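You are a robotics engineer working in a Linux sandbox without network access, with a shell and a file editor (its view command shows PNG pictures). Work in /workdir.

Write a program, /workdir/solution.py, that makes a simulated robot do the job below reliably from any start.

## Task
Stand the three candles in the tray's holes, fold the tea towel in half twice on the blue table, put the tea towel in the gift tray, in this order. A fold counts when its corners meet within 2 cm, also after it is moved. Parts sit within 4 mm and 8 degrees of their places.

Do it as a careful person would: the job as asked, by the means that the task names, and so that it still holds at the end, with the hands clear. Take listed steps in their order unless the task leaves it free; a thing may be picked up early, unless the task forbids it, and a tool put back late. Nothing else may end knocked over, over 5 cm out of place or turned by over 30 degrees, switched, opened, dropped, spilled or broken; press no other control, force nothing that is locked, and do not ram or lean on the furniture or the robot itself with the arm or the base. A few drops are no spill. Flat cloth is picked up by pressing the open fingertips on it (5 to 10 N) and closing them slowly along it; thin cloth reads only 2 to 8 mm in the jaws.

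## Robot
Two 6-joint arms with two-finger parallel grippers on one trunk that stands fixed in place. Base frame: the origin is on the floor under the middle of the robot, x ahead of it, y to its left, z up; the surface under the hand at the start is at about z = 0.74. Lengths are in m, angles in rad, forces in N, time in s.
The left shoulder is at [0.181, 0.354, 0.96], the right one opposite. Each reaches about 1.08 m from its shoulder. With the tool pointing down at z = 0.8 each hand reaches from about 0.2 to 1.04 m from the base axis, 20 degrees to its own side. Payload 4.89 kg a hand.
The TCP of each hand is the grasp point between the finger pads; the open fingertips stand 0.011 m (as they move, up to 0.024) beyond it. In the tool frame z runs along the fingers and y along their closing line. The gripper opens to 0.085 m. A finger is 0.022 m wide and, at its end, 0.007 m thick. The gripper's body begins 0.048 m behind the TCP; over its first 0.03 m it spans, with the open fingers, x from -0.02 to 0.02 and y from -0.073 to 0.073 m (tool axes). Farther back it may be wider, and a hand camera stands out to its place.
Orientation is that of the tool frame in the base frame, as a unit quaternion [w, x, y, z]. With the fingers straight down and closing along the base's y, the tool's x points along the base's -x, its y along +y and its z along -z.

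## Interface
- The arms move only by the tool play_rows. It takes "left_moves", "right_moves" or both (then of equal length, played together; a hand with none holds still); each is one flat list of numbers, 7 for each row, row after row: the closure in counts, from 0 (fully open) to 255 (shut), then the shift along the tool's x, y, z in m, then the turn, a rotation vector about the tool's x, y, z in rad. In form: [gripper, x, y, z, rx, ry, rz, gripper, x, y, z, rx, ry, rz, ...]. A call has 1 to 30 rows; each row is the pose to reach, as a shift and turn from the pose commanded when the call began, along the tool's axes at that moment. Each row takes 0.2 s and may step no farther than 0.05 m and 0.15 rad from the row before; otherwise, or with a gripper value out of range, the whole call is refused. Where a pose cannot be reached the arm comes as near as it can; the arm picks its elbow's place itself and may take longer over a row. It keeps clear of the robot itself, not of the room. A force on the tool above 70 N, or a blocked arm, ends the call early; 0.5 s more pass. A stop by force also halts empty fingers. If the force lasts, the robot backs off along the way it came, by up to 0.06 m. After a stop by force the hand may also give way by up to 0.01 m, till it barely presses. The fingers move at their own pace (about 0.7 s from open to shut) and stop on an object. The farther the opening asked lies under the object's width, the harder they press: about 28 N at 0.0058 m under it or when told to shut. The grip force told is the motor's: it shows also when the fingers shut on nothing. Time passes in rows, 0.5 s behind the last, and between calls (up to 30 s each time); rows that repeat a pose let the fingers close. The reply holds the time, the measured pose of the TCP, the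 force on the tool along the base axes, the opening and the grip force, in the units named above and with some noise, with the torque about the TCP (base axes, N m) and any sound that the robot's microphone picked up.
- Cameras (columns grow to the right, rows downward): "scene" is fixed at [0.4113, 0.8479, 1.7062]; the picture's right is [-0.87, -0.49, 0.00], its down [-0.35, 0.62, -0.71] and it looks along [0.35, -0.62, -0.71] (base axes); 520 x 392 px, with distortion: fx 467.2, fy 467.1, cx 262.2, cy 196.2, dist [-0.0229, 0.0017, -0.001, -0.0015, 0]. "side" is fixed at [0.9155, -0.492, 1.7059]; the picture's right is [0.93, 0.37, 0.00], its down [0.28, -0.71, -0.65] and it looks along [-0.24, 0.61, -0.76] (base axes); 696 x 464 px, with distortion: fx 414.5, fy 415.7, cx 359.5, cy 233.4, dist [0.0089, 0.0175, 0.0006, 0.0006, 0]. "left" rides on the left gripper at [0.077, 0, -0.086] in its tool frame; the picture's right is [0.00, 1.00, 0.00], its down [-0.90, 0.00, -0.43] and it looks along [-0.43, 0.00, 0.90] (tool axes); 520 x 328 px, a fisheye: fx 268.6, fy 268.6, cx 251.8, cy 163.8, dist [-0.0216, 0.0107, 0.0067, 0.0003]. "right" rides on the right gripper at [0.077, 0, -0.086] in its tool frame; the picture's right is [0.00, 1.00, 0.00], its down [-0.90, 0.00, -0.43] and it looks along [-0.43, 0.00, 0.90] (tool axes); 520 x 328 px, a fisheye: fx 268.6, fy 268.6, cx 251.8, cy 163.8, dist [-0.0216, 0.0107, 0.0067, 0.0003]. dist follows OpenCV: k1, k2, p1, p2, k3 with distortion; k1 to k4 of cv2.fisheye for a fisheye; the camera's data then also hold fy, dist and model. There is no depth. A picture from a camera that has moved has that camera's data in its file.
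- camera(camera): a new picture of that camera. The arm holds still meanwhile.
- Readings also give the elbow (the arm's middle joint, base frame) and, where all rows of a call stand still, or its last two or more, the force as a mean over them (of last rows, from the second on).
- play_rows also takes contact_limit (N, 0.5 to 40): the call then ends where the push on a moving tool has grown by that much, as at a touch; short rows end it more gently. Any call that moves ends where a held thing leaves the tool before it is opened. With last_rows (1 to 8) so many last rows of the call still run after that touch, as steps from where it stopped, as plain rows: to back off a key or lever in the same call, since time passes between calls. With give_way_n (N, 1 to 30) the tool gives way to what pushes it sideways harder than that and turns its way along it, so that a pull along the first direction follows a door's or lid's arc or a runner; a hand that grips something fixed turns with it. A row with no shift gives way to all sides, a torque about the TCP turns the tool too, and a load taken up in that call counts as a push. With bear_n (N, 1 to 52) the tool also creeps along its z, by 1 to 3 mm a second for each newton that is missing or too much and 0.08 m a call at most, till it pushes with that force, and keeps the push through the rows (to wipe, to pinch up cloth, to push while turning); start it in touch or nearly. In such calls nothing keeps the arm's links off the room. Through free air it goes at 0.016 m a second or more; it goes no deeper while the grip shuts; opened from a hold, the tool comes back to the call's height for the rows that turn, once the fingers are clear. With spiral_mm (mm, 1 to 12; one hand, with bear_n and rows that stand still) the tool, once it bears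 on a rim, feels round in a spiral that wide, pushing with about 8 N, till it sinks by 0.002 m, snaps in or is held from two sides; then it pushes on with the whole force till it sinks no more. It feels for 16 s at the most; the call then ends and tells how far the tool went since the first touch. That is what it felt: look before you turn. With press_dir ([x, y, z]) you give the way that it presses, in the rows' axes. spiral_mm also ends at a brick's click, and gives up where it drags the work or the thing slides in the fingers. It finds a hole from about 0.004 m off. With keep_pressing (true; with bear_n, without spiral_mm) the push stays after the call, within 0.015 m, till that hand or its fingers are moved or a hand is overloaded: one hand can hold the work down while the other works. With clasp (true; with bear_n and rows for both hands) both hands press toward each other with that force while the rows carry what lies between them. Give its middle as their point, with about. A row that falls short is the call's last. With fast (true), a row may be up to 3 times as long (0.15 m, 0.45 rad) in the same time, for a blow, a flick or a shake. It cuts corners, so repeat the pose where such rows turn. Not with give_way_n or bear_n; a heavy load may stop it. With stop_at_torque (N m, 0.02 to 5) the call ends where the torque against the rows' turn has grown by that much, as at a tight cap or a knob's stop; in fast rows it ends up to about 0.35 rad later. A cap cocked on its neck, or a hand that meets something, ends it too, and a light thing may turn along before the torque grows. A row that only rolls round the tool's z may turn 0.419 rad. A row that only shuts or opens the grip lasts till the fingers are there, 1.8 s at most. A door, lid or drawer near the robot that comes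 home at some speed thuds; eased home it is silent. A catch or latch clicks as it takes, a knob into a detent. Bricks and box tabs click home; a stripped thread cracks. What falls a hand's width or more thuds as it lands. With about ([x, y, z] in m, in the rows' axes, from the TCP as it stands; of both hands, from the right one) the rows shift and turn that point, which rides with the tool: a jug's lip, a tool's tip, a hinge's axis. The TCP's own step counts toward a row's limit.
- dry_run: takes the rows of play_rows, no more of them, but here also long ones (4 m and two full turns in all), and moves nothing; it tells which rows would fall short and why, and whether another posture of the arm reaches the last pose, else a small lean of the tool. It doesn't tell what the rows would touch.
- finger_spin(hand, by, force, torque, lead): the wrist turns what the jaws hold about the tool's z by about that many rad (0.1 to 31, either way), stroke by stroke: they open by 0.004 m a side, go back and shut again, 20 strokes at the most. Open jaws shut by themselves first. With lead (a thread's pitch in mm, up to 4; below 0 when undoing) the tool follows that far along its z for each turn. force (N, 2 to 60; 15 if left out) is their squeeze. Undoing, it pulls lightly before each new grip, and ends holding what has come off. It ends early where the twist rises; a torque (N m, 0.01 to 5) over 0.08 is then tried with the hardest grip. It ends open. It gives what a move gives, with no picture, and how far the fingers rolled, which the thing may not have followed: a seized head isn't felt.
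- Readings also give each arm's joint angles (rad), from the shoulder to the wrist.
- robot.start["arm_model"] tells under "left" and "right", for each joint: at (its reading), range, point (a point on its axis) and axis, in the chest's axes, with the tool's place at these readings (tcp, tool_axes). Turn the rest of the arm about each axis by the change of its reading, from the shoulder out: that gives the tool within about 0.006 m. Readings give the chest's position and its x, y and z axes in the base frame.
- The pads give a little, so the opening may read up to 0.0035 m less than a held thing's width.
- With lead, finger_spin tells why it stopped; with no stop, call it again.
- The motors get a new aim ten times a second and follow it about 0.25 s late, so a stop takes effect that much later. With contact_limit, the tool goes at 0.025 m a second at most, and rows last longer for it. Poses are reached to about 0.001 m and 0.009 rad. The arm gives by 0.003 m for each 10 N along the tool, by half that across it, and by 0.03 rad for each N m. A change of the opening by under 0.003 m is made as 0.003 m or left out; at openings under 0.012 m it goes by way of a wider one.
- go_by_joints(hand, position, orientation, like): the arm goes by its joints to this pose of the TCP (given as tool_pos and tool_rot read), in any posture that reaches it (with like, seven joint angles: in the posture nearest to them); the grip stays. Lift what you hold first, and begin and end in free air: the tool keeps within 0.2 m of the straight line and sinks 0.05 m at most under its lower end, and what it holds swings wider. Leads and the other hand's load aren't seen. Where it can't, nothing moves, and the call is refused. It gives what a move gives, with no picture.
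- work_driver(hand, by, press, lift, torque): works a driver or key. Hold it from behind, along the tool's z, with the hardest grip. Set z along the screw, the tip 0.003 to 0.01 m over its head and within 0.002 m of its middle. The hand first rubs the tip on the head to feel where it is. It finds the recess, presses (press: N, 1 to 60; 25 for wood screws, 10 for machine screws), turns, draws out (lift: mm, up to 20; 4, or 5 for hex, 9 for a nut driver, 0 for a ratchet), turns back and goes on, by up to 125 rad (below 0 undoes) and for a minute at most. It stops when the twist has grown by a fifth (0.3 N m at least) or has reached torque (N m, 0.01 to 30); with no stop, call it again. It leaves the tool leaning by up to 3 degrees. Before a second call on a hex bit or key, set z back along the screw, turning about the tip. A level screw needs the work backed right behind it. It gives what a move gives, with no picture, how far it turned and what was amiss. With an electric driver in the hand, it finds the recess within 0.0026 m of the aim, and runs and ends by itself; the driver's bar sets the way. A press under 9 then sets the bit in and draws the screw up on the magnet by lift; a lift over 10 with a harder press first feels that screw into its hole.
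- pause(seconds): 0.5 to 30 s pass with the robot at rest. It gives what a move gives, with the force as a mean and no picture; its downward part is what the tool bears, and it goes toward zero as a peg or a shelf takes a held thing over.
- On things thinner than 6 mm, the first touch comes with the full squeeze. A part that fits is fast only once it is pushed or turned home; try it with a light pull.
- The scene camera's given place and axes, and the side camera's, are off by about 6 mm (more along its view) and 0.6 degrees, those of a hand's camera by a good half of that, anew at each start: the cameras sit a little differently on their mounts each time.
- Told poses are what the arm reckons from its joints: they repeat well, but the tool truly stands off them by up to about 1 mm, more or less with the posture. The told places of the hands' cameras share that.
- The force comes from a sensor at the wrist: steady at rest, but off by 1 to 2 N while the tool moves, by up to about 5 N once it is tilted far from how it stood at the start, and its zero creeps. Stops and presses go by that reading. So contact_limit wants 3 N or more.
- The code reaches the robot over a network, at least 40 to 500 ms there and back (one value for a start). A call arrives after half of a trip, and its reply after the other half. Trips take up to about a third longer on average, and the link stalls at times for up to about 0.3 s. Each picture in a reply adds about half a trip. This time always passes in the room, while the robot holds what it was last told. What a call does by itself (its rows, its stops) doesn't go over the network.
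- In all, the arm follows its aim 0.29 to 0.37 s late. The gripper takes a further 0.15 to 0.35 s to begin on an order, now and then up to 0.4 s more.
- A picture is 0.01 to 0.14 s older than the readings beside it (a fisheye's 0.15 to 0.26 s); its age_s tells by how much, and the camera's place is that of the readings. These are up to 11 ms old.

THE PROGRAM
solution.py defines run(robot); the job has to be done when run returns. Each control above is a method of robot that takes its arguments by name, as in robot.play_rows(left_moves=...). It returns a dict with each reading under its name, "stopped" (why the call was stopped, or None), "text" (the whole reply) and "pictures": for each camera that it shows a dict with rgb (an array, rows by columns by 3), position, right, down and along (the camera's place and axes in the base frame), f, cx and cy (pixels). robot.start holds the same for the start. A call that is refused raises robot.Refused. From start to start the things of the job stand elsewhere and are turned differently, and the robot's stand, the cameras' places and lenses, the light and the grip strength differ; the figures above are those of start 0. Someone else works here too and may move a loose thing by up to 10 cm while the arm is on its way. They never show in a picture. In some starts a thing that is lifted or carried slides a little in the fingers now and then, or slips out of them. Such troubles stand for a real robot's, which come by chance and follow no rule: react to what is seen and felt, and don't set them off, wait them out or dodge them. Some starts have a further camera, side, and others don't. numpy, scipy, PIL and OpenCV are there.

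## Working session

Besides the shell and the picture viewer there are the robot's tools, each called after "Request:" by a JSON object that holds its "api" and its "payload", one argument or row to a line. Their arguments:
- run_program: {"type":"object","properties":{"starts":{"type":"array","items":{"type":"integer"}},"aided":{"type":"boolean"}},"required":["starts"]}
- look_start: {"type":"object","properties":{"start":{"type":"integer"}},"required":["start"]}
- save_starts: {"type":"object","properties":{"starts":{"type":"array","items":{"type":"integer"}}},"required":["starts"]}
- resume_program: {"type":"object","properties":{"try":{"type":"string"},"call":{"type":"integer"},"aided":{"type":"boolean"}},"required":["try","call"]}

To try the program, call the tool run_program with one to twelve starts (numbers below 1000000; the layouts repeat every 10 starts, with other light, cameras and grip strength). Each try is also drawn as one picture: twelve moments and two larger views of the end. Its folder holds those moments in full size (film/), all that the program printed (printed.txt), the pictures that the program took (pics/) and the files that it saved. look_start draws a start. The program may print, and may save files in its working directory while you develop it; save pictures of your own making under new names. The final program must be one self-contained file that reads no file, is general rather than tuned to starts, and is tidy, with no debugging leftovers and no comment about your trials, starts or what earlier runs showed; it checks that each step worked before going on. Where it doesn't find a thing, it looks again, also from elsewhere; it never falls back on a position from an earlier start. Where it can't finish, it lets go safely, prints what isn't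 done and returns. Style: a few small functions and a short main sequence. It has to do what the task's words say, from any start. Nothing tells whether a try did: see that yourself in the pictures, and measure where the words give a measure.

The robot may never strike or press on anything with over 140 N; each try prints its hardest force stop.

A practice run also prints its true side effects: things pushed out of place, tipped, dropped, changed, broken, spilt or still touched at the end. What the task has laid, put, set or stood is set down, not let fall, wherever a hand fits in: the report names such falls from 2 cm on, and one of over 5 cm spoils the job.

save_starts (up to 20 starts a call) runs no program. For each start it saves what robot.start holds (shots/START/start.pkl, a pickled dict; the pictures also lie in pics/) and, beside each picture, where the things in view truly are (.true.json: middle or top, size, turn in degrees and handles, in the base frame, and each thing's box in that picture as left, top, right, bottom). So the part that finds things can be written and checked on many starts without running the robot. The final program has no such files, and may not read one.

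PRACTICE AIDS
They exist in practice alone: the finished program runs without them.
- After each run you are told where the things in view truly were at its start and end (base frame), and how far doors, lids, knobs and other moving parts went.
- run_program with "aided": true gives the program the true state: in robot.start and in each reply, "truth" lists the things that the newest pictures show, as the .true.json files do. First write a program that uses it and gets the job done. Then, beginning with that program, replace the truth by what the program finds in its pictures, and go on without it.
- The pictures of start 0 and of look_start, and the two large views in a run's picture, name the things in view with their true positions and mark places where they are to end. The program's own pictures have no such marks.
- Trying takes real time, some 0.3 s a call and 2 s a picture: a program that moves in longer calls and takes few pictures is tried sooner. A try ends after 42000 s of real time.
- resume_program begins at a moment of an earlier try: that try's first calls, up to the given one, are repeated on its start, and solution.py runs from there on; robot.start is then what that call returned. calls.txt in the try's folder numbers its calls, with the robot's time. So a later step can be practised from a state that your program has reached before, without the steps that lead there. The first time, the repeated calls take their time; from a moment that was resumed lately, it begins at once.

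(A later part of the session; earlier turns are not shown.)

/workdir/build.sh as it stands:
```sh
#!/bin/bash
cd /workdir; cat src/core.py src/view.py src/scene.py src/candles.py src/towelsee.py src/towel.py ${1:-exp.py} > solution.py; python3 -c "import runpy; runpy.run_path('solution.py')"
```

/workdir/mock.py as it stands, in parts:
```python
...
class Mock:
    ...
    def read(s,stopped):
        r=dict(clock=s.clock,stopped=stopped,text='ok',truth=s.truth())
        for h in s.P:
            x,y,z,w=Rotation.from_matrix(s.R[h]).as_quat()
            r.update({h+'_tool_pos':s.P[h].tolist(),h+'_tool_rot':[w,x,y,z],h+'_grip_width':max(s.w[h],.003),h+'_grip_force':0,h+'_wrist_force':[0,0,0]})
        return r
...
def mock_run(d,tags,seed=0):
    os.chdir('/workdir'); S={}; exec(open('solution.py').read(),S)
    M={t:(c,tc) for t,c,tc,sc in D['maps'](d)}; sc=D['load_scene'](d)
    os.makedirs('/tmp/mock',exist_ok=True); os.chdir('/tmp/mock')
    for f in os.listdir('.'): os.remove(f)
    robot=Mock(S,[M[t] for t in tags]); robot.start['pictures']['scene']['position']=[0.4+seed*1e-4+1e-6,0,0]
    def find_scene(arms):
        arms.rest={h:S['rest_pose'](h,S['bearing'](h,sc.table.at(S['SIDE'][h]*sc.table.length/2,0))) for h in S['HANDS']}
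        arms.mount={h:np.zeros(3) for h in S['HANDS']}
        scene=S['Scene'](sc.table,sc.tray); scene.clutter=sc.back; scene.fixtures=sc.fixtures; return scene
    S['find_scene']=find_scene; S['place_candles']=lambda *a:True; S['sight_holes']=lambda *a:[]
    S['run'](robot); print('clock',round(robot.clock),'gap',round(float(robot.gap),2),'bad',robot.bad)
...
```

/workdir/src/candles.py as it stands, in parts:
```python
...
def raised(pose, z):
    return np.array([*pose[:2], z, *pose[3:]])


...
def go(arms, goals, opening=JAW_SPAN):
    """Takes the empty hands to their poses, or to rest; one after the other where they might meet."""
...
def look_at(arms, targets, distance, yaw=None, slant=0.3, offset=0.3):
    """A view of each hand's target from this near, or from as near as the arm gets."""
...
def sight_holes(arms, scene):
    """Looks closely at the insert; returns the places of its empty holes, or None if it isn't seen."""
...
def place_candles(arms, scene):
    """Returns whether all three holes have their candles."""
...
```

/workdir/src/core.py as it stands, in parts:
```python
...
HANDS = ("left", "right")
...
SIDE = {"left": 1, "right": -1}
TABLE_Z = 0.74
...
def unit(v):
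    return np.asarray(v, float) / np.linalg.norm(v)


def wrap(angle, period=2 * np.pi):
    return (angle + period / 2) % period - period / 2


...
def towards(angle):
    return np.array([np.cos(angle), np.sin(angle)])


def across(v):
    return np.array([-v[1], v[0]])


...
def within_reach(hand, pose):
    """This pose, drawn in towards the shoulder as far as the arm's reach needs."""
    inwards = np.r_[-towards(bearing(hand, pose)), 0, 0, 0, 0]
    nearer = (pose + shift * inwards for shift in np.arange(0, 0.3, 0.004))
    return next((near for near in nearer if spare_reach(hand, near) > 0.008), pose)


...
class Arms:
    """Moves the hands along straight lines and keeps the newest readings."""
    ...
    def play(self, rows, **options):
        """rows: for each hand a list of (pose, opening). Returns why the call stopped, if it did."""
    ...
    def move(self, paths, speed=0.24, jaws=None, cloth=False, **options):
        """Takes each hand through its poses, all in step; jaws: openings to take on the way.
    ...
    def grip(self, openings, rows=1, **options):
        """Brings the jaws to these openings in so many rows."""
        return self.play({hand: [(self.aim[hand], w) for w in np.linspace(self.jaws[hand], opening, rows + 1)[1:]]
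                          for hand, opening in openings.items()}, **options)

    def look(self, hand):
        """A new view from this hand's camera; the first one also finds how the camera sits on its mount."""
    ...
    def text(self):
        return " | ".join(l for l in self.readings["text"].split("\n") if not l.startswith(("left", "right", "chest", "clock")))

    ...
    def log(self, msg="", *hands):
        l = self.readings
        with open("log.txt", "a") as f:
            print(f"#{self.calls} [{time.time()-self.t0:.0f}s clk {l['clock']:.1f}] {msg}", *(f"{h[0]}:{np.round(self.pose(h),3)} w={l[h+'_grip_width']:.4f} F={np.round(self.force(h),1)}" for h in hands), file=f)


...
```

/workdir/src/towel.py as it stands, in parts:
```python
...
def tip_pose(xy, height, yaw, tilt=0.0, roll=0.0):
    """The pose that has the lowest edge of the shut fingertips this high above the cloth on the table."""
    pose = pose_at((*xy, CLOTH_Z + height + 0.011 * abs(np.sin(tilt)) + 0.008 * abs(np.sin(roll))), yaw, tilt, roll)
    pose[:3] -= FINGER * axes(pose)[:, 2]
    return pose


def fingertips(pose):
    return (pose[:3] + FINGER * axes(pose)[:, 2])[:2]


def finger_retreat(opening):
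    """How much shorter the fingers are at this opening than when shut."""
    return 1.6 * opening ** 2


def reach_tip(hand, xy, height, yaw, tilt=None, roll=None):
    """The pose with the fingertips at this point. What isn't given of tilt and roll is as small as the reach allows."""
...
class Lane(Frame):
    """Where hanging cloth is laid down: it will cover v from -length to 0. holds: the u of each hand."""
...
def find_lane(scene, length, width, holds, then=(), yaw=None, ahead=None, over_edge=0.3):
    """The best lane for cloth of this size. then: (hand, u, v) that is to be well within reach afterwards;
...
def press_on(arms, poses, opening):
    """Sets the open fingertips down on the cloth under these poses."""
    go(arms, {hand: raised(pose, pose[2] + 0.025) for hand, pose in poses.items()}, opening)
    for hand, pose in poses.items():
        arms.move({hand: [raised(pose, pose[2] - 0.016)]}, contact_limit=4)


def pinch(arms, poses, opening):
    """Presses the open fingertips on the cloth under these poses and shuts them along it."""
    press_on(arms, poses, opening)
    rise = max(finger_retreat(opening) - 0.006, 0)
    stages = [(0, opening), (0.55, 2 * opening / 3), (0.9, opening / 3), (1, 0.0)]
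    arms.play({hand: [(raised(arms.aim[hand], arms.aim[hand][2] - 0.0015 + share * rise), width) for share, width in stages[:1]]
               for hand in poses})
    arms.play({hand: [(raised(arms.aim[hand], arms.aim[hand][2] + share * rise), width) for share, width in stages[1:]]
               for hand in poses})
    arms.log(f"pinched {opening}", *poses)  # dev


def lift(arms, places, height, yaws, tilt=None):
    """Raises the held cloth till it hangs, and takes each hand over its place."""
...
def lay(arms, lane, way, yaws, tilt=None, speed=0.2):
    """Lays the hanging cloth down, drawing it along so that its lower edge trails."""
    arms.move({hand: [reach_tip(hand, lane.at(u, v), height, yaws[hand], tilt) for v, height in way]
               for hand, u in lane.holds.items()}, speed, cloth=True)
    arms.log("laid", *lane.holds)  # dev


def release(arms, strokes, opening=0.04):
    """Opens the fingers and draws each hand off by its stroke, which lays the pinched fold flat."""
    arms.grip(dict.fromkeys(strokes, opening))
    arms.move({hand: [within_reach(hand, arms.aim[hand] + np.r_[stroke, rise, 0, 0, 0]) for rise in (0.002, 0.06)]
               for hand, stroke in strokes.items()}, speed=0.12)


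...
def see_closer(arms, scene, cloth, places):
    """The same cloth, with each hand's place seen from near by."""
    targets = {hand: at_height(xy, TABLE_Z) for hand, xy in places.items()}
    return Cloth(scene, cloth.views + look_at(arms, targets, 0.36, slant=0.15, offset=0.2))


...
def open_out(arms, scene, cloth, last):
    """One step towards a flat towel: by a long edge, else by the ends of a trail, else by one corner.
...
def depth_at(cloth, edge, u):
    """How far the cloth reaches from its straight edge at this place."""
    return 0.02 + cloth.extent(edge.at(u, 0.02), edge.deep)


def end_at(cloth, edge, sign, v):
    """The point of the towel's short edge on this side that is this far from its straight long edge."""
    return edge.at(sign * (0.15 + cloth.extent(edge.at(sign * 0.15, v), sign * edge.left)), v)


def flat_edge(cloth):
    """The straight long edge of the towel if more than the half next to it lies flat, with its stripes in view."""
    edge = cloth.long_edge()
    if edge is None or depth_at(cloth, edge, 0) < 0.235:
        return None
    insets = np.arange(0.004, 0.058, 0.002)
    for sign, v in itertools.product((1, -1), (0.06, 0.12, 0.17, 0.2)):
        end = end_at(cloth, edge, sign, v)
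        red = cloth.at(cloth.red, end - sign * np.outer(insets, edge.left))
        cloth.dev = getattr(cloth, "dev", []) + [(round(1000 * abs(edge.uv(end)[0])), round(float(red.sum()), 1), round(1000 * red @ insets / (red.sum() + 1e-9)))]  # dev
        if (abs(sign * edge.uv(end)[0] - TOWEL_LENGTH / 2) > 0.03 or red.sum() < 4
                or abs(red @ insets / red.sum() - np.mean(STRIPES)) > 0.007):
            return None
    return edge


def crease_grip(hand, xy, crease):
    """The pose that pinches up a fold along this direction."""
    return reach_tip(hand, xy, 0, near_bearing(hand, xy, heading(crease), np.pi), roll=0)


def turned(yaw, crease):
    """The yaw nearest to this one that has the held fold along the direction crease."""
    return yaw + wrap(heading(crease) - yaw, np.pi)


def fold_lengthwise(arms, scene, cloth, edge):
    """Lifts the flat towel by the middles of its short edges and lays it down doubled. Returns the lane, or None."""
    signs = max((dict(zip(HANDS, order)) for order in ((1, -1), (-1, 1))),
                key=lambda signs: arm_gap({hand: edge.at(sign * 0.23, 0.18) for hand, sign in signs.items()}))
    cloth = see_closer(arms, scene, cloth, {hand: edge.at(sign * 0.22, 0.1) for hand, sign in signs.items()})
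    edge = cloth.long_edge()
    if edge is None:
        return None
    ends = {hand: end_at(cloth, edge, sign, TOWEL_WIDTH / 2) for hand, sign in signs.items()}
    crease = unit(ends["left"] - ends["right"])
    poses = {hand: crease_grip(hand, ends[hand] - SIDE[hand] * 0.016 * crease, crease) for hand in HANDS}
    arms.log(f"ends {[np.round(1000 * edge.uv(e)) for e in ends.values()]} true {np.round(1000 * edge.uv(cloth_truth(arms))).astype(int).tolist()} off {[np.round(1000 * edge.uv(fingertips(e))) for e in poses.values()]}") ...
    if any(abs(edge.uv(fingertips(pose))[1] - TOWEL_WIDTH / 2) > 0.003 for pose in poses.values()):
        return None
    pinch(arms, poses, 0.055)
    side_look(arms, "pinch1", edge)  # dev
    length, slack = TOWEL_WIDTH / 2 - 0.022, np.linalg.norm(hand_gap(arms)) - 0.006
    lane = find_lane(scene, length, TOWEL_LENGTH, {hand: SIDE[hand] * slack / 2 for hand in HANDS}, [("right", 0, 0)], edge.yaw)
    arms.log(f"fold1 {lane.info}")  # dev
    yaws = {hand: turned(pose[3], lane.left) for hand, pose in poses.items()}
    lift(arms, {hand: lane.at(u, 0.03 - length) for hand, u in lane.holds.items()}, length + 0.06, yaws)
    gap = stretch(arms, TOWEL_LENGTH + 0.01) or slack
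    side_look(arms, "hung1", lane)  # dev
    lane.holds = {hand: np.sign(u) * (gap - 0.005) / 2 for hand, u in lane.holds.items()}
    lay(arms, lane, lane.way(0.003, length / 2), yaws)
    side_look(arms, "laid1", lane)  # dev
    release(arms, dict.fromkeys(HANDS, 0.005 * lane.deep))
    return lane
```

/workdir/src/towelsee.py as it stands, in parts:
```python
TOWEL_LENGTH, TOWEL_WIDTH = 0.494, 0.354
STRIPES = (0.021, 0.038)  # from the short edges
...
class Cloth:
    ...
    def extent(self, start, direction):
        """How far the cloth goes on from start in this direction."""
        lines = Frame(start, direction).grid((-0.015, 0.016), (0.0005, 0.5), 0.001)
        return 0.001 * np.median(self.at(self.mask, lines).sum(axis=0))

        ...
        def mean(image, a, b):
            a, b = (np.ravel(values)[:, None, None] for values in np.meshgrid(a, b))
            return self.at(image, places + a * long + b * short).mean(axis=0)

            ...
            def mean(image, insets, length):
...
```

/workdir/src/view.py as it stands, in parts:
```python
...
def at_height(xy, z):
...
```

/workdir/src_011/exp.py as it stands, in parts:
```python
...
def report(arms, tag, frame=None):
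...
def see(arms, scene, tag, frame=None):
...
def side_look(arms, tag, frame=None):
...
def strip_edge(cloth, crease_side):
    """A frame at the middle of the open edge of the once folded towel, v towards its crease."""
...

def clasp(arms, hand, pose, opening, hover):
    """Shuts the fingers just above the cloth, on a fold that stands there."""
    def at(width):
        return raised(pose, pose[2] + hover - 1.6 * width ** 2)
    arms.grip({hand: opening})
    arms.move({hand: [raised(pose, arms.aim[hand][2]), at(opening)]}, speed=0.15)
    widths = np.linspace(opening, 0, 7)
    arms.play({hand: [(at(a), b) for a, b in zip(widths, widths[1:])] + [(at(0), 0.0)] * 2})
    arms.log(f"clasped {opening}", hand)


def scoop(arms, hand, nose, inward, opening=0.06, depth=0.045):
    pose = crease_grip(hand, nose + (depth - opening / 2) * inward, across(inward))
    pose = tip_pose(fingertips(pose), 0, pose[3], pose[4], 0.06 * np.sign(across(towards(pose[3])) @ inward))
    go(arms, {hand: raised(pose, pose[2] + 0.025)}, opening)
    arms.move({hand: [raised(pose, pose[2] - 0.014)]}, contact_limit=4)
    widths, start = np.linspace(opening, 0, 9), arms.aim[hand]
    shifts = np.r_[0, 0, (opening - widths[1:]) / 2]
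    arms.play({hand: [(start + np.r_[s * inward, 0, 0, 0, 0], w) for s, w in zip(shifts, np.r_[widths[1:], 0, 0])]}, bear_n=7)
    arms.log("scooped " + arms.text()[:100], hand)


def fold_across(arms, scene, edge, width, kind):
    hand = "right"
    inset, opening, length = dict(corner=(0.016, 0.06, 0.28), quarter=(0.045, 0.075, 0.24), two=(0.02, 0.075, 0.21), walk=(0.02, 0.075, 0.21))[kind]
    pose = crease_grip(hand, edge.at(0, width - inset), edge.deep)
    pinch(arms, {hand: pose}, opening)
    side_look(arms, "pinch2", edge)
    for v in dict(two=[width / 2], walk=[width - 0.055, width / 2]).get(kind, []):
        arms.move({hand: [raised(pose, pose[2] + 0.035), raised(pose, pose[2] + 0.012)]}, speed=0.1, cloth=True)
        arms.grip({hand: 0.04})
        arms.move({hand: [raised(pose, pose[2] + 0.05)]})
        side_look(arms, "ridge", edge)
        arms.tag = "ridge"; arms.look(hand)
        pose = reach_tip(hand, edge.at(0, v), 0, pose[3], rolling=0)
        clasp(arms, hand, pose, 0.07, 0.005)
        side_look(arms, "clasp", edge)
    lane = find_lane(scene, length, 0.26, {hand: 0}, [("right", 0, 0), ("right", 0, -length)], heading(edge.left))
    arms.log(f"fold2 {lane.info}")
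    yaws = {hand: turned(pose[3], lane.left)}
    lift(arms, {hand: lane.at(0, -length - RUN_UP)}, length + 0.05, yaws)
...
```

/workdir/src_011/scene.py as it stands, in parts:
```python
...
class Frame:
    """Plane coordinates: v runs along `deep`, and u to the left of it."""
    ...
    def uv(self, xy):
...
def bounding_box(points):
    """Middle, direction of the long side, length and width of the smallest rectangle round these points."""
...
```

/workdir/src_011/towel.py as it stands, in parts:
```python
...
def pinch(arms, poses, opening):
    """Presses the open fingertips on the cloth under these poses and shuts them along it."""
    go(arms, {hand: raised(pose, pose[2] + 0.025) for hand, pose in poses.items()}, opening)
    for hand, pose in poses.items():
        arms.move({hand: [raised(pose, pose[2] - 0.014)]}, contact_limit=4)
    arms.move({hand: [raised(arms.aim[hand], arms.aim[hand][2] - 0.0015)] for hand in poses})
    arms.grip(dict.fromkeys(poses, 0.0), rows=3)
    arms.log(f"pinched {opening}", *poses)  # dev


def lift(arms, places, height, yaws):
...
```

```bash
cd /workdir; python3 - <<'EOF'
def sub(path, old, new):
    s=open(path).read(); assert s.count(old)==1, (path, old, s.count(old)); open(path,'w').write(s.replace(old,new))
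sub('src/towel.py','''    rise = max(finger_retreat(opening) - 0.006, 0)
    stages = [(0, opening), (0.55, 2 * opening / 3), (0.9, opening / 3), (1, 0.0)]
    arms.play({hand: [(raised(arms.aim[hand], arms.aim[hand][2] - 0.0015 + share * rise), width) for share, width in stages[:1]]
               for hand in poses})
    arms.play({hand: [(raised(arms.aim[hand], arms.aim[hand][2] + share * rise), width) for share, width in stages[1:]]
               for hand in poses})
''','''    arms.move({hand: [raised(arms.aim[hand], arms.aim[hand][2] - 0.0015)] for hand in poses})
    rise = max(finger_retreat(opening) - 0.006, 0)
    arms.play({hand: [(raised(arms.aim[hand], arms.aim[hand][2] + share * rise), (1 - share) * opening)
                      for share in (1 / 3, 2 / 3, 1)] for hand in poses})
''')
sub('src/towel.py','(0.06, 0.12, 0.17, 0.2)','(0.06, 0.12, 0.16, 0.19)')
sub('src/towel.py','''> 0.03 or red.sum() < 4
                or abs(red @ insets / red.sum() - np.mean(STRIPES)) > 0.007):''','''> 0.035 or red.sum() < 4
                or abs(red @ insets / red.sum() - np.mean(STRIPES) - 0.002) > 0.008):''')
sub('src/towel.py','''    ends = {hand: end_at(cloth, edge, sign, TOWEL_WIDTH / 2) for hand, sign in signs.items()}
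''','''    corners = {hand: edge.at(sign * TOWEL_LENGTH / 2, 0) for hand, sign in signs.items()}
    ends = {hand: corner + TOWEL_WIDTH / 2 * unit(end_at(cloth, edge, signs[hand], TOWEL_WIDTH / 2) - corner)
            for hand, corner in corners.items()}
''')
sub('src/towel.py','''    if any(abs(edge.uv(fingertips(pose))[1] - TOWEL_WIDTH / 2) > 0.003 for pose in poses.values()):''',
'''    if any(abs(edge.deep @ (fingertips(poses[hand]) - ends[hand])) > 0.003 for hand in HANDS):''')
s=open('exp.py').read()
a=s.index('def clasp(')
s=s[:a]+'''def clasp(arms, hand, pose, opening, hover):
    """Shuts the fingers just above the cloth, on a fold that stands there."""
    def at(width):
        return raised(pose, pose[2] + hover - finger_retreat(width))

    arms.grip({hand: opening})
    arms.move({hand: [raised(pose, arms.aim[hand][2]), at(opening)]}, speed=0.15)
    widths = np.linspace(opening, 0, 7)
    arms.play({hand: [(at(a), b) for a, b in zip(widths, widths[1:])] + [(at(0), 0.0)] * 2})
    arms.log(f"clasped {opening}", hand)


def scoop(arms, hand, nose, inward, opening=0.06, depth=0.045):
    pose = crease_grip(hand, nose + (depth - opening / 2) * inward, across(inward))
    press_on(arms, {hand: tip_pose(fingertips(pose), 0, pose[3], pose[4], 0.06 * np.sign(across(towards(pose[3])) @ inward))}, opening)
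    widths, start = np.linspace(opening, 0, 9), arms.aim[hand]
    shifts = np.r_[0, 0, (opening - widths[1:]) / 2]
    arms.play({hand: [(start + np.r_[s * inward, 0, 0, 0, 0], w) for s, w in zip(shifts, np.r_[widths[1:], 0, 0])]}, bear_n=7)
    arms.log(f"scooped {np.linalg.norm(fingertips(pose) - nose - (depth - opening / 2) * inward):.3f}" + arms.text()[:100], hand)


PACKET_HANG = 0.214


def fold_across(arms, scene, edge, width, sweep, shift):
    hand = "right"
    pose = crease_grip(hand, edge.at(0, width - 0.02), edge.deep)
    pinch(arms, {hand: pose}, 0.075)
    arms.move({hand: [within_reach(hand, raised(pose, pose[2] + rise)) for rise in (0.035, 0.012)]}, speed=0.1, cloth=True)
    arms.grip({hand: 0.04})
    arms.move({hand: [within_reach(hand, raised(pose, pose[2] + 0.05))]})
    side_look(arms, "ridge", edge)
    arms.tag = "ridge"; arms.look(hand)
    pose = reach_tip(hand, edge.at(0, width / 2 - shift), 0, pose[3], roll=0)
    clasp(arms, hand, pose, 0.07, 0.005)
    side_look(arms, "clasp", edge)
    lane = find_lane(scene, PACKET_HANG, 0.19, {hand: 0}, [(hand, 0, 0)], over_edge=1)
    arms.log(f"fold2 {lane.info}")
    yaws = {hand: turned(pose[3] + 0.5, lane.left)}
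    way = lane.way(0.007, sweep)
    lift(arms, {hand: lane.at(0, way[0][0])}, PACKET_HANG + 0.05, yaws, pose[4])
    side_look(arms, "hung2", lane)
    lay(arms, lane, way[:2], yaws, pose[4], 0.15)
    side_look(arms, "low2", lane)
    lay(arms, lane, way[2:], yaws, pose[4], 0.15)
    side_look(arms, "laid2", lane)
    release(arms, {hand: 0.004 * lane.deep})
    return lane


def lay_in_tray(arms, scene, yaw, tilt, sweep):
    tray = Lane(scene.tray.at(0, -0.095), scene.tray.deep, PACKET_HANG, {"right": 0}, True)
    front = min(-0.3, (-0.055 - scene.table.uv(tray.origin)[1]) / (tray.deep @ scene.table.deep))
    yaws = {"right": yaw}
    lift(arms, {"right": tray.at(0, front)}, PACKET_HANG + 0.09, yaws, tilt)
    side_look(arms, "hung3", tray)
    lay(arms, tray, [(front, sweep)], yaws, tilt, 0.15)
    side_look(arms, "low3", tray)
    lay(arms, tray, [(-0.19, sweep), (-0.04, 0.04), (0, 0.012)], yaws, tilt, 0.15)
    side_look(arms, "laid3", tray)
    pose = arms.aim["right"]
    release(arms, {"right": 0.004 * tray.deep}, 0.03)
    arms.tag = "tray"
    look_at(arms, {"right": at_height(scene.tray.at(0, -0.17), TABLE_Z)}, 0.42, scene.tray.yaw, 0.1, 0.2)
    report(arms, f"tray {sweep}", tray)
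    return pose


def stow(arms, scene, cloth, lane, sweeps):
    middle, along, length, width = bounding_box(cloth.points)
    box = Frame(middle, along * np.sign(along @ lane.deep))
    arms.log(f"packet {length:.3f} {width:.3f} lengths {[round(1000 * (cloth.extent(box.at(u, 0), box.deep) + cloth.extent(box.at(u, 0), -box.deep))) for u in (-0.06, 0, 0.06)]} widths {[round(1000 * (cloth.extent(box.at(0, v), box.left) + cloth.extent(box.at(0, v), -box.left))) for v in (-0.09, 0, 0.09)]}")
    report(arms, "box", box)
    scoop(arms, "right", box.at(0, cloth.extent(middle, box.deep)), -box.deep)
    side_look(arms, "scooped", box)
    pose = arms.aim["right"]
    yaw = pose[3] + wrap(scene.tray.yaw - box.yaw)
    pose = lay_in_tray(arms, scene, yaw, pose[4], sweeps[0])
    go(arms, {"right": raised(pose, pose[2] + 0.06)}, 0.05)
    clasp(arms, "right", pose, 0.05, 0.0)
    side_look(arms, "again", scene.tray)
    arms.move({"right": [reach_tip("right", scene.tray.at(0, v), h, yaw, pose[4]) for v, h in ((-0.1, 0.05), (-0.16, 0.16), (-0.22, 0.3))]}, 0.15, cloth=True)
    lay_in_tray(arms, scene, yaw, pose[4], sweeps[1])


def run(robot):
    arms = Arms(robot)
    rng = np.random.default_rng(int(abs(robot.start["pictures"]["scene"]["position"][0]) * 1e4))
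    scene = find_scene(arms)
    back = scene.clutter[scene.table.uv(scene.clutter)[:, 1] > 0.53]
    done = place_candles(arms, scene)
    arms.log(f"CANDLES {done}")
    scene.fixtures = spatial.KDTree(np.vstack([back, (9, 9)]))
    pickle.dump(dict(table=vars(scene.table), tray=vars(scene.tray), back=back), open("scene.pkl", "wb"))
    last = []
    for n in range(12):
        cloth = see(arms, scene, f"s{n}")
        edge = flat_edge(cloth)
        arms.log(f"share {cloth.share:.2f} corners {[round(float(k.likeness), 2) for k in cloth.corners]} {'FLAT' if edge else ''}")
        if edge:
            arms.tag = "flat"
            if lane := fold_lengthwise(arms, scene, cloth, edge):
                cloth, last = see(arms, scene, "fold1", lane), []
                edge = strip_edge(cloth, lane.deep)
                arms.tag = "strip"
                sign = np.sign(edge.left @ lane.left * lane.holds["left"])
                true = cloth.true
                cloth = see_closer(arms, scene, cloth, {hand: edge.at(sign * SIDE[hand] * 0.17, 0.08) for hand in HANDS})
                cloth.true = true
                edge = strip_edge(cloth, lane.deep)
                report(arms, "strip", edge)
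                depths = [round(1000 * depth_at(cloth, edge, u)) for u in (-0.21, -0.15, 0, 0.15, 0.21)]
                arms.log(f"STRIP depths {depths} length {2 * cloth.extent(edge.at(0, 0.05), edge.left):.3f} corners {[round(float(k.likeness), 2) for k in cloth.corners]}")
                if max(depths) < 200:
                    break
        if arms.readings["clock"] > 470:
            return
        last = open_out(arms, scene, cloth, last)
    pickle.dump(vars(edge), open("edge.pkl", "wb"))
    sweep, shift, sweeps = rng.choice([0.03, 0.08]), rng.choice([0, 0.012]), rng.permutation([0.06, 0.11])
    arms.log(f"!VARIANT {sweep} {shift} {sweeps}")
    lane = fold_across(arms, scene, edge, depth_at(cloth, edge, 0), sweep, shift)
    arms.tag = "holes"
    sight_holes(arms, scene)
    cloth = see(arms, scene, "fold2", lane)
    arms.tag = "packet"
    cloth = see_closer(arms, scene, cloth, {"right": cloth.points.mean(axis=0)})
    stow(arms, scene, cloth, lane, sweeps)
'''
open('exp.py','w').write(s)
EOF
./build.sh; python3 mock.py 011_start63 s0,s1,s2,s3,fold1,fold2 0 1; grep -v "^.*==" /tmp/mock/log.txt | cut -c1-200; python3 mock.py 011_start61 s0,s1,s2,s3,fold1,fold2 0;  grep -v "^.*==" /tmp/mock/log.txt | cut -c1-200
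```

```text
clock 182 gap 0.24 bad 0
clock 182 gap 0.24 bad 0
#0 [0s clk 0.0] CANDLES True
#3 [0s clk 2.6] share 0.26 corners [] 
#3 [1s clk 2.6] chosen l0:0.54/2
#7 [1s clk 9.6] pinched 0.06 l:[ 0.819  0.231  0.758 -0.938  0.     0.   ] w=0.0030 F=[0 0 0]
#7 [1s clk 9.6] trail left [0.49 0.14] 90 room 0.033 reach 0.165 apart 1.00 edge False
#8 [1s clk 14.4] lifted l:[ 0.713 -0.094  1.362 -0.     0.511 -0.402] w=0.0030 F=[0 0 0]
#9 [1s clk 20.2] laid l:[ 0.725  0.565  0.768 -0.     0.     0.   ] w=0.0030 F=[0 0 0]
#14 [1s clk 27.8] share 0.34 corners [] 
#14 [1s clk 27.8] chosen l0:0.50/17 r2:0.56/1
#19 [1s clk 35.0] pinched 0.06 l:[0.72  0.594 0.758 0.678 0.    0.   ] w=0.0030 F=[0 0 0] r:[ 0.768  0.155  0.758 -0.084  0.     0.   ] w=0.0030 F=[0 0 0]
#20 [2s clk 38.6] lifted l:[ 0.705  0.398  1.146 -0.     0.     0.   ] w=0.0030 F=[0 0 0] r:[ 0.705 -0.028  1.146 -0.     0.     0.   ] w=0.0030 F=[0 0 0]
#21 [2s clk 39.6] taut 0.502 True l:[ 0.705  0.436  1.146 -0.     0.     0.   ] w=0.0030 F=[0 0 0] r:[ 0.705 -0.066  1.146 -0.     0.     0.   ] w=0.0030 F=[0 0 0]
#21 [2s clk 39.6] spread [0.15 0.34] 0 room 0.028 reach 0.088 apart 0.25 edge True
#22 [2s clk 45.0] laid l:[ 0.925  0.472  0.768 -0.     0.     0.   ] w=0.0030 F=[0 0 0] r:[ 0.922 -0.024  0.769 -0.     0.136  0.063] w=0.0030 F=[0 0 0]
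#27 [2s clk 50.8] share 0.61 corners [0.84, 0.8, 0.79] 
#27 [2s clk 50.8] chosen El0:0.60/20 r1:0.84/1
#32 [2s clk 59.0] pinched 0.06 l:[ 1.022  0.47   0.757 -0.537  0.3    0.   ] w=0.0030 F=[0 0 0] r:[ 0.748  0.175  0.758 -1.634  0.     0.   ] w=0.0030 F=[0 0 0]
#33 [2s clk 63.4] lifted l:[ 0.745  0.38   1.145 -0.     0.     0.   ] w=0.0030 F=[0 0 0] r:[ 0.744 -0.011  1.146 -0.     0.043  0.026] w=0.0030 F=[0 0 0]
#34 [2s clk 64.4] taut 0.484 True l:[ 0.745  0.427  1.145 -0.     0.     0.   ] w=0.0030 F=[0 0 0] r:[ 0.744 -0.058  1.146 -0.     0.043  0.026] w=0.0030 F=[0 0 0]
#34 [3s clk 64.4] spread [0.13 0.36] 0 room 0.018 reach 0.074 apart 0.25 edge True
#35 [3s clk 70.0] laid l:[ 0.945  0.443  0.768 -0.     0.     0.   ] w=0.0030 F=[0 0 0] r:[ 0.941 -0.035  0.77  -0.     0.183  0.08 ] w=0.0030 F=[0 0 0]
#40 [3s clk 75.8] share 0.88 corners [0.94, 0.79] FLAT
#43 [3s clk 77.8] ends [array([239., 177.]), array([-242.,  177.])] true [[245, -2], [-246, 0], [-229, 341], [215, 241]] off [array([223., 177.]), array([-226.,  177.])]
#48 [3s clk 85.4] pinched 0.055 l:[0.888 0.423 0.759 1.432 0.    0.   ] w=0.0030 F=[0 0 0] r:[ 0.826 -0.023  0.759  1.432  0.     0.   ] w=0.0030 F=[0 0 0]
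#49 [4s clk 85.4] fold1 [0.09 0.2 ] 0 room 0.024 reach 0.028 apart 0.23 edge True
#50 [4s clk 88.2] lifted l:[0.66  0.387 0.98  1.571 0.    0.   ] w=0.0030 F=[0 0 0] r:[ 0.66  -0.057  0.98   1.571  0.     0.   ] w=0.0030 F=[0 0 0]
#51 [4s clk 89.2] taut 0.504 True l:[0.66  0.417 0.98  1.571 0.    0.   ] w=0.0030 F=[0 0 0] r:[ 0.66  -0.087  0.98   1.571  0.     0.   ] w=0.0030 F=[0 0 0]
#53 [4s clk 93.0] laid l:[0.785 0.415 0.768 1.571 0.    0.   ] w=0.0030 F=[0 0 0] r:[ 0.785 -0.084  0.768  1.571  0.     0.   ] w=0.0030 F=[0 0 0]
#62 [4s clk 100.6] STRIP depths [180, 176, 176, 176, 180] length 0.506 corners [0.96, 0.72, 0.71]
#62 [4s clk 100.6] !VARIANT 0.08 0.0 [0.11 0.06]
#66 [4s clk 107.0] pinched 0.075 r:[0.787 0.186 0.758 0.01  0.2   0.   ] w=0.0030 F=[0 0 0]
#74 [4s clk 116.0] clasped 0.07 r:[0.724 0.185 0.77  0.01  0.    0.   ] w=0.0030 F=[0 0 0]
#75 [4s clk 116.0] fold2 [-0.05  0.26] 0 room 0.034 reach 0.058 apart 1.00 edge True
#76 [4s clk 120.0] lifted r:[0.531 0.025 1.029 1.571 0.    0.   ] w=0.0030 F=[0 0 0]
#78 [4s clk 122.2] laid r:[0.531 0.025 0.845 1.571 0.    0.   ] w=0.0030 F=[0 0 0]
#80 [4s clk 125.4] laid r:[0.845 0.025 0.772 1.571 0.    0.   ] w=0.0030 F=[0 0 0]
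#88 [5s clk 134.4] packet 0.260 0.180 lengths [259, 237, 258] widths [170, 174, 177]
#91 [5s clk 140.2] scooped 0.000ok r:[ 0.771 -0.029  0.76   0.     0.     0.06 ] w=0.0030 F=[0 0 0]
#93 [5s clk 144.2] lifted r:[ 0.53  -0.264  1.07   1.571  0.     0.   ] w=0.0030 F=[0 0 0]
#95 [5s clk 146.4] laid r:[ 0.53  -0.264  0.876  1.571  0.     0.   ] w=0.0030 F=[0 0 0]
#97 [5s clk 149.8] laid r:[ 0.861 -0.264  0.778  1.571  0.     0.   ] w=0.0030 F=[0 0 0]
#106 [5s clk 163.8] clasped 0.05 r:[ 0.861 -0.264  0.778  1.571  0.     0.   ] w=0.0030 F=[0 0 0]
#109 [5s clk 170.6] lifted r:[ 0.53  -0.264  1.07   1.571  0.     0.   ] w=0.0030 F=[0 0 0]
#111 [5s clk 173.2] laid r:[ 0.53  -0.264  0.826  1.571  0.     0.   ] w=0.0030 F=[0 0 0]
#113 [5s clk 176.6] laid r:[ 0.861 -0.264  0.778  1.571  0.     0.   ] w=0.0030 F=[0 0 0]
#0 [0s clk 0.0] CANDLES True
#3 [0s clk 4.4] share 0.25 corners [0.74] 
#3 [1s clk 4.4] chosen l3:0.74/2
#7 [1s clk 11.8] pinched 0.06 l:[ 0.646 -0.297  0.758 -0.737  0.05   0.   ] w=0.0030 F=[0 0 0]
#7 [2s clk 11.8] trail left [0.59 0.12] 90 room 0.028 reach 0.006 apart 1.00 edge False
#8 [2s clk 16.2] lifted l:[ 0.471 -0.466  1.356 -0.785  1.176 -0.425] w=0.0030 F=[0 0 0]
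#9 [2s clk 22.0] laid l:[ 0.953 -0.019  0.771 -0.785  0.379  0.129] w=0.0030 F=[0 0 0]
#14 [2s clk 30.0] share 0.46 corners [] 
#14 [2s clk 30.0] chosen l3:0.40/6 r1:0.50/45
#19 [2s clk 37.4] pinched 0.06 l:[ 0.947 -0.024  0.757 -0.529  0.35   0.   ] w=0.0030 F=[0 0 0] r:[ 0.688 -0.374  0.758 -0.235  0.     0.   ] w=0.0030 F=[0 0 0]
#20 [2s clk 41.4] lifted l:[ 0.699 -0.244  1.148  0.393  0.164 -0.419] w=0.0030 F=[0 0 0] r:[ 0.864 -0.641  1.147  0.393  0.118 -0.092] w=0.0030 F=[0 0 0]
#21 [2s clk 42.4] taut 0.485 True l:[ 0.684 -0.208  1.148  0.393  0.164 -0.419] w=0.0030 F=[0 0 0] r:[ 0.858 -0.669  1.147  0.393  0.118 -0.092] w=0.0030 F=[0 0 0]
#21 [3s clk 42.4] spread [0.31 0.4 ] 67 room 0.007 reach 0.021 apart 0.01 edge False
#22 [3s clk 47.4] laid l:[ 0.862 -0.192  0.771  0.393  0.226 -0.389] w=0.0030 F=[0 0 0] r:[ 1.043 -0.638  0.771  0.393  0.369 -0.258] w=0.0030 F=[0 0 0]
#27 [3s clk 54.2] share 0.54 corners [0.97] 
#27 [4s clk 54.2] chosen l0:0.97/2
#31 [4s clk 61.6] pinched 0.06 l:[ 0.812 -0.282  0.755 -0.751  0.55   0.   ] w=0.0030 F=[0 0 0]
#31 [4s clk 61.6] trail left [0.59 0.12] 90 room 0.028 reach 0.006 apart 1.00 edge False
#32 [4s clk 66.4] lifted l:[ 0.471 -0.466  1.356 -0.785  1.176 -0.425] w=0.0030 F=[0 0 0]
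#33 [4s clk 72.2] laid l:[ 0.953 -0.019  0.771 -0.785  0.379  0.129] w=0.0030 F=[0 0 0]
#38 [4s clk 80.2] share 0.76 corners [0.98, 0.91] 
#38 [4s clk 80.2] chosen El0:0.98/1 r1:0.91/5
#43 [4s clk 88.2] pinched 0.06 l:[ 0.718 -0.166  0.758  1.063  0.    -0.   ] w=0.0030 F=[0 0 0] r:[ 0.85  -0.571  0.758 -0.378  0.     0.   ] w=0.0030 F=[0 0 0]
#44 [5s clk 91.8] lifted l:[ 0.701 -0.249  1.148  0.393  0.163 -0.419] w=0.0030 F=[0 0 0] r:[ 0.862 -0.636  1.147  0.393  0.119 -0.091] w=0.0030 F=[0 0 0]
#45 [5s clk 92.8] taut 0.480 True l:[ 0.685 -0.211  1.148  0.393  0.163 -0.419] w=0.0030 F=[0 0 0] r:[ 0.857 -0.667  1.147  0.393  0.119 -0.091] w=0.0030 F=[0 0 0]
#45 [5s clk 92.8] spread [0.33 0.4 ] 67 room -0.002 reach 0.014 apart 0.00 edge False
#46 [5s clk 98.0] laid l:[ 0.876 -0.18   0.771  0.393  0.259 -0.428] w=0.0030 F=[0 0 0] r:[ 1.055 -0.621  0.771  0.393  0.415 -0.279] w=0.0030 F=[0 0 0]
#51 [6s clk 104.8] share 0.51 corners [0.78, 0.76] 
#51 [6s clk 104.8] chosen El0:0.78/148 r2:0.76/170
#56 [6s clk 112.0] pinched 0.06 l:[ 0.89  -0.143  0.756 -1.149  0.5    0.   ] w=0.0030 F=[0 0 0] r:[ 0.585 -0.462  0.758  0.004  0.     0.   ] w=0.0030 F=[0 0 0]
#57 [6s clk 116.4] lifted l:[ 0.698 -0.244  1.148  0.393  0.164 -0.419] w=0.0030 F=[0 0 0] r:[ 0.864 -0.641  1.147  0.393  0.118 -0.092] w=0.0030 F=[0 0 0]
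#58 [6s clk 117.4] taut 0.486 True l:[ 0.684 -0.208  1.148  0.393  0.164 -0.419] w=0.0030 F=[0 0 0] r:[ 0.858 -0.669  1.147  0.393  0.118 -0.092] w=0.0030 F=[0 0 0]
#58 [7s clk 117.4] spread [0.33 0.4 ] 67 room -0.004 reach 0.012 apart 0.01 edge False
#59 [7s clk 122.6] laid l:[ 0.876 -0.178  0.771  0.393  0.234 -0.385] w=0.0030 F=[0 0 0] r:[ 1.056 -0.624  0.771  0.393  0.414 -0.28 ] w=0.0030 F=[0 0 0]
#64 [7s clk 129.4] share 0.25 corners [0.97] 
#64 [8s clk 129.4] chosen l0:0.97/1
#68 [8s clk 136.8] pinched 0.06 l:[ 0.681 -0.337  0.756 -0.05   0.5    0.   ] w=0.0030 F=[0 0 0]
#68 [8s clk 136.8] trail left [0.59 0.12] 90 room 0.028 reach 0.006 apart 1.00 edge False
#69 [8s clk 141.2] lifted l:[ 0.471 -0.466  1.356 -0.785  1.176 -0.425] w=0.0030 F=[0 0 0]
#70 [8s clk 147.0] laid l:[ 0.953 -0.019  0.771 -0.785  0.379  0.129] w=0.0030 F=[0 0 0]
#75 [8s clk 155.0] share 0.25 corners [0.97] 
#75 [9s clk 155.0] chosen l0:0.97/1
#79 [9s clk 162.4] pinched 0.06 l:[ 0.681 -0.337  0.756 -0.05   0.5   -0.   ] w=0.0030 F=[0 0 0]
#79 [10s clk 162.4] trail left [0.59 0.12] 90 room 0.028 reach 0.006 apart 1.00 edge False
#80 [10s clk 166.8] lifted l:[ 0.471 -0.466  1.356 -0.785  1.176 -0.425] w=0.0030 F=[0 0 0]
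#81 [10s clk 172.6] laid l:[ 0.953 -0.019  0.771 -0.785  0.379  0.129] w=0.0030 F=[0 0 0]
#86 [10s clk 180.6] share 0.25 corners [0.97] 
#86 [11s clk 180.6] chosen l0:0.97/1
#90 [11s clk 188.0] pinched 0.06 l:[ 0.681 -0.337  0.756 -0.05   0.5   -0.   ] w=0.0030 F=[0 0 0]
#90 [11s clk 188.0] trail left [0.59 0.12] 90 room 0.028 reach 0.006 apart 1.00 edge False
#91 [11s clk 192.4] lifted l:[ 0.471 -0.466  1.356 -0.785  1.176 -0.425] w=0.0030 F=[0 0 0]
#92 [11s clk 198.2] laid l:[ 0.953 -0.019  0.771 -0.785  0.379  0.129] w=0.0030 F=[0 0 0]
#97 [11s clk 206.2] share 0.25 corners [0.97] 
#97 [12s clk 206.2] chosen l0:0.97/1
#101 [12s clk 213.6] pinched 0.06 l:[ 0.681 -0.337  0.756 -0.05   0.5    0.   ] w=0.0030 F=[0 0 0]
#101 [13s clk 213.6] trail left [0.59 0.12] 90 room 0.028 reach 0.006 apart 1.00 edge False
#102 [13s clk 218.0] lifted l:[ 0.471 -0.466  1.356 -0.785  1.176 -0.425] w=0.0030 F=[0 0 0]
#103 [13s clk 223.8] laid l:[ 0.953 -0.019  0.771 -0.785  0.379  0.129] w=0.0030 F=[0 0 0]
#108 [13s clk 231.8] share 0.25 corners [0.97] 
#108 [14s clk 231.8] chosen l0:0.97/1
#112 [14s clk 239.2] pinched 0.06 l:[ 0.681 -0.337  0.756 -0.05   0.5   -0.   ] w=0.0030 F=[0 0 0]
#112 [14s clk 239.2] trail left [0.59 0.12] 90 room 0.028 reach 0.006 apart 1.00 edge False
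#113 [14s clk 243.6] lifted l:[ 0.471 -0.466  1.356 -0.785  1.176 -0.425] w=0.0030 F=[0 0 0]
#114 [14s clk 249.4] laid l:[ 0.953 -0.019  0.771 -0.785  0.379  0.129] w=0.0030 F=[0 0 0]
#119 [14s clk 257.4] share 0.25 corners [0.97] 
#119 [15s clk 257.4] chosen l0:0.97/1
#123 [15s clk 264.8] pinched 0.06 l:[ 0.681 -0.337  0.756 -0.05   0.5    0.   ] w=0.0030 F=[0 0 0]
#123 [15s clk 264.8] trail left [0.59 0.12] 90 room 0.028 reach 0.006 apart 1.00 edge False
#124 [16s clk 269.2] lifted l:[ 0.471 -0.466  1.356 -0.785  1.176 -0.425] w=0.0030 F=[0 0 0]
#125 [16s clk 275.0] laid l:[ 0.953 -0.019  0.771 -0.785  0.379  0.129] w=0.0030 F=[0 0 0]
#130 [16s clk 283.0] share 0.25 corners [0.97] 
#130 [17s clk 283.0] chosen l0:0.97/1
#134 [17s clk 290.4] pinched 0.06 l:[ 0.681 -0.337  0.756 -0.05   0.5   -0.   ] w=0.0030 F=[0 0 0]
#134 [17s clk 290.4] trail left [0.59 0.12] 90 room 0.028 reach 0.006 apart 1.00 edge False
#135 [17s clk 294.8] lifted l:[ 0.471 -0.466  1.356 -0.785  1.176 -0.425] w=0.0030 F=[0 0 0]
#136 [17s clk 300.6] laid l:[ 0.953 -0.019  0.771 -0.785  0.379  0.129] w=0.0030 F=[0 0 0]Traceback (most recent call last):
  File "/workdir/mock.py", line 67, in <module>
    for seed in sys.argv[3:] or [0]: mock_run(sys.argv[1],sys.argv[2].split(','),int(seed))
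                                     ~~~~~~~~^^^^^^^^^^^^^^^^^^^^^^^^^^^^^^^^^^^^^^^^^^^^^^
  File "/workdir/mock.py", line 65, in mock_run
    S['run'](robot); print('clock',round(robot.clock),'gap',round(float(robot.gap),2),'bad',robot.bad)
    ~~~~~~~~^^^^^^^
  File "<string>", line 1448, in run
TypeError: vars() argument must have __dict__ attribute
```

```bash
cd /workdir; python3 mock.py 011_start61 s0,s1,s3,fold1,fold2 0 2>&1 | tail -3; grep "fold[12] \[\|FLAT\|STRIP\|scoop\|laid" /tmp/mock/log.txt | grep -v == | tail -12 | cut -c1-150
```

```text
    ~~~~~~~~^^^^^^^
  File "<string>", line 1448, in run
TypeError: vars() argument must have __dict__ attribute
#9 [1s clk 22.0] laid l:[ 0.953 -0.019  0.771 -0.785  0.379  0.129] w=0.0030 F=[0 0 0]
#22 [3s clk 47.4] laid l:[ 0.862 -0.192  0.771  0.393  0.226 -0.389] w=0.0030 F=[0 0 0] r:[ 1.043 -0.638  0.771  0.393  0.369 -0.258] w=0.0030 F=[0 0 
#35 [4s clk 72.0] laid l:[ 0.876 -0.18   0.771  0.393  0.259 -0.428] w=0.0030 F=[0 0 0] r:[ 1.055 -0.621  0.771  0.393  0.415 -0.279] w=0.0030 F=[0 0 
#48 [5s clk 96.6] laid l:[ 0.876 -0.178  0.771  0.393  0.234 -0.385] w=0.0030 F=[0 0 0] r:[ 1.056 -0.624  0.771  0.393  0.414 -0.28 ] w=0.0030 F=[0 0 
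#59 [6s clk 121.0] laid l:[ 0.953 -0.019  0.771 -0.785  0.379  0.129] w=0.0030 F=[0 0 0]
#70 [8s clk 146.6] laid l:[ 0.953 -0.019  0.771 -0.785  0.379  0.129] w=0.0030 F=[0 0 0]
#81 [9s clk 172.2] laid l:[ 0.953 -0.019  0.771 -0.785  0.379  0.129] w=0.0030 F=[0 0 0]
#92 [11s clk 197.8] laid l:[ 0.953 -0.019  0.771 -0.785  0.379  0.129] w=0.0030 F=[0 0 0]
#103 [12s clk 223.4] laid l:[ 0.953 -0.019  0.771 -0.785  0.379  0.129] w=0.0030 F=[0 0 0]
#114 [14s clk 249.0] laid l:[ 0.953 -0.019  0.771 -0.785  0.379  0.129] w=0.0030 F=[0 0 0]
#125 [15s clk 274.6] laid l:[ 0.953 -0.019  0.771 -0.785  0.379  0.129] w=0.0030 F=[0 0 0]
#136 [17s clk 300.2] laid l:[ 0.953 -0.019  0.771 -0.785  0.379  0.129] w=0.0030 F=[0 0 0]
```

```bash
cd /workdir; sed -i "s/    S\['find_scene'\]=find_scene;/    if os.environ.get('FLAT'): S['flat_edge']=lambda c:c.long_edge()\n    S['find_scene']=find_scene;/" mock.py; FLAT=1 python3 mock.py 011_start61 s3,fold1,fold2 0 2>&1 | tail -5; grep -v == /tmp/mock/log.txt | head -24 | cut -c1-110
```

```text
clock 118 gap 0.32 bad 0
#0 [0s clk 0.0] CANDLES True
#3 [0s clk 4.4] share 0.76 corners [0.98, 0.91] FLAT
#6 [0s clk 7.2] ends [array([238., 177.]), array([-244.,  177.])] true [[243, 1], [-247, 2], [-230, 216], [193
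#11 [0s clk 14.4] pinched 0.055 l:[ 0.856 -0.107  0.759 -1.256  0.25   0.   ] w=0.0030 F=[0 0 0] r:[ 0.995 -0.
#12 [1s clk 14.4] fold1 [0.15 0.2 ] 0 room 0.033 reach 0.004 apart 0.22 edge True
#13 [1s clk 18.6] lifted l:[ 0.773 -0.143  0.982 -2.356 -0.017  0.149] w=0.0030 F=[0 0 0] r:[ 0.462 -0.459  0.
#14 [1s clk 19.6] taut 0.504 True l:[ 0.794 -0.122  0.982 -2.356 -0.017  0.149] w=0.0030 F=[0 0 0] r:[ 0.441 -
#16 [1s clk 23.4] laid l:[ 0.873 -0.207  0.77  -2.356 -0.071  0.545] w=0.0030 F=[0 0 0] r:[ 0.531 -0.567  0.76
#25 [1s clk 31.8] STRIP depths [178, 175, 173, 173, 181] length 0.508 corners [0.78, 0.73]
#25 [1s clk 31.8] !VARIANT 0.08 0.0 [0.06 0.11]
#29 [1s clk 39.2] pinched 0.075 r:[ 0.744 -0.313  0.758 -0.801  0.     0.   ] w=0.0030 F=[0 0 0]
#37 [1s clk 48.2] clasped 0.07 r:[ 0.698 -0.265  0.77  -0.801  0.     0.   ] w=0.0030 F=[0 0 0]
#38 [2s clk 48.2] fold2 [0.03 0.26] 0 room 0.034 reach 0.102 apart 1.00 edge True
#39 [2s clk 52.2] lifted r:[ 0.443 -0.296  1.029  0.785  0.     0.   ] w=0.0030 F=[0 0 0]
#41 [2s clk 54.4] laid r:[ 0.443 -0.296  0.845  0.785  0.     0.   ] w=0.0030 F=[0 0 0]
#43 [2s clk 57.6] laid r:[ 0.665 -0.518  0.772  0.785  0.     0.   ] w=0.0030 F=[0 0 0]
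#51 [2s clk 69.0] packet 0.255 0.184 lengths [234, 247, 254] widths [176, 181, 178]
#54 [2s clk 75.2] scooped 0.000ok r:[ 0.721 -0.391  0.76  -0.852  0.    -0.06 ] w=0.0030 F=[0 0 0]
#56 [2s clk 79.4] lifted r:[ 0.187 -0.561  1.071 -2.356  0.    -0.3  ] w=0.0030 F=[0 0 0]
#58 [2s clk 82.0] laid r:[ 0.187 -0.561  0.827 -2.356  0.    -0.3  ] w=0.0030 F=[0 0 0]
#60 [2s clk 85.4] laid r:[ 0.423 -0.797  0.778 -2.356  0.     0.   ] w=0.0030 F=[0 0 0]
#69 [2s clk 99.4] clasped 0.05 r:[ 0.423 -0.797  0.778 -2.356  0.     0.   ] w=0.0030 F=[0 0 0]
#72 [2s clk 106.2] lifted r:[ 0.187 -0.561  1.071 -2.356  0.    -0.3  ] w=0.0030 F=[0 0 0]
#74 [2s clk 108.4] laid r:[ 0.187 -0.561  0.877 -2.356  0.    -0.3  ] w=0.0030 F=[0 0 0]
```

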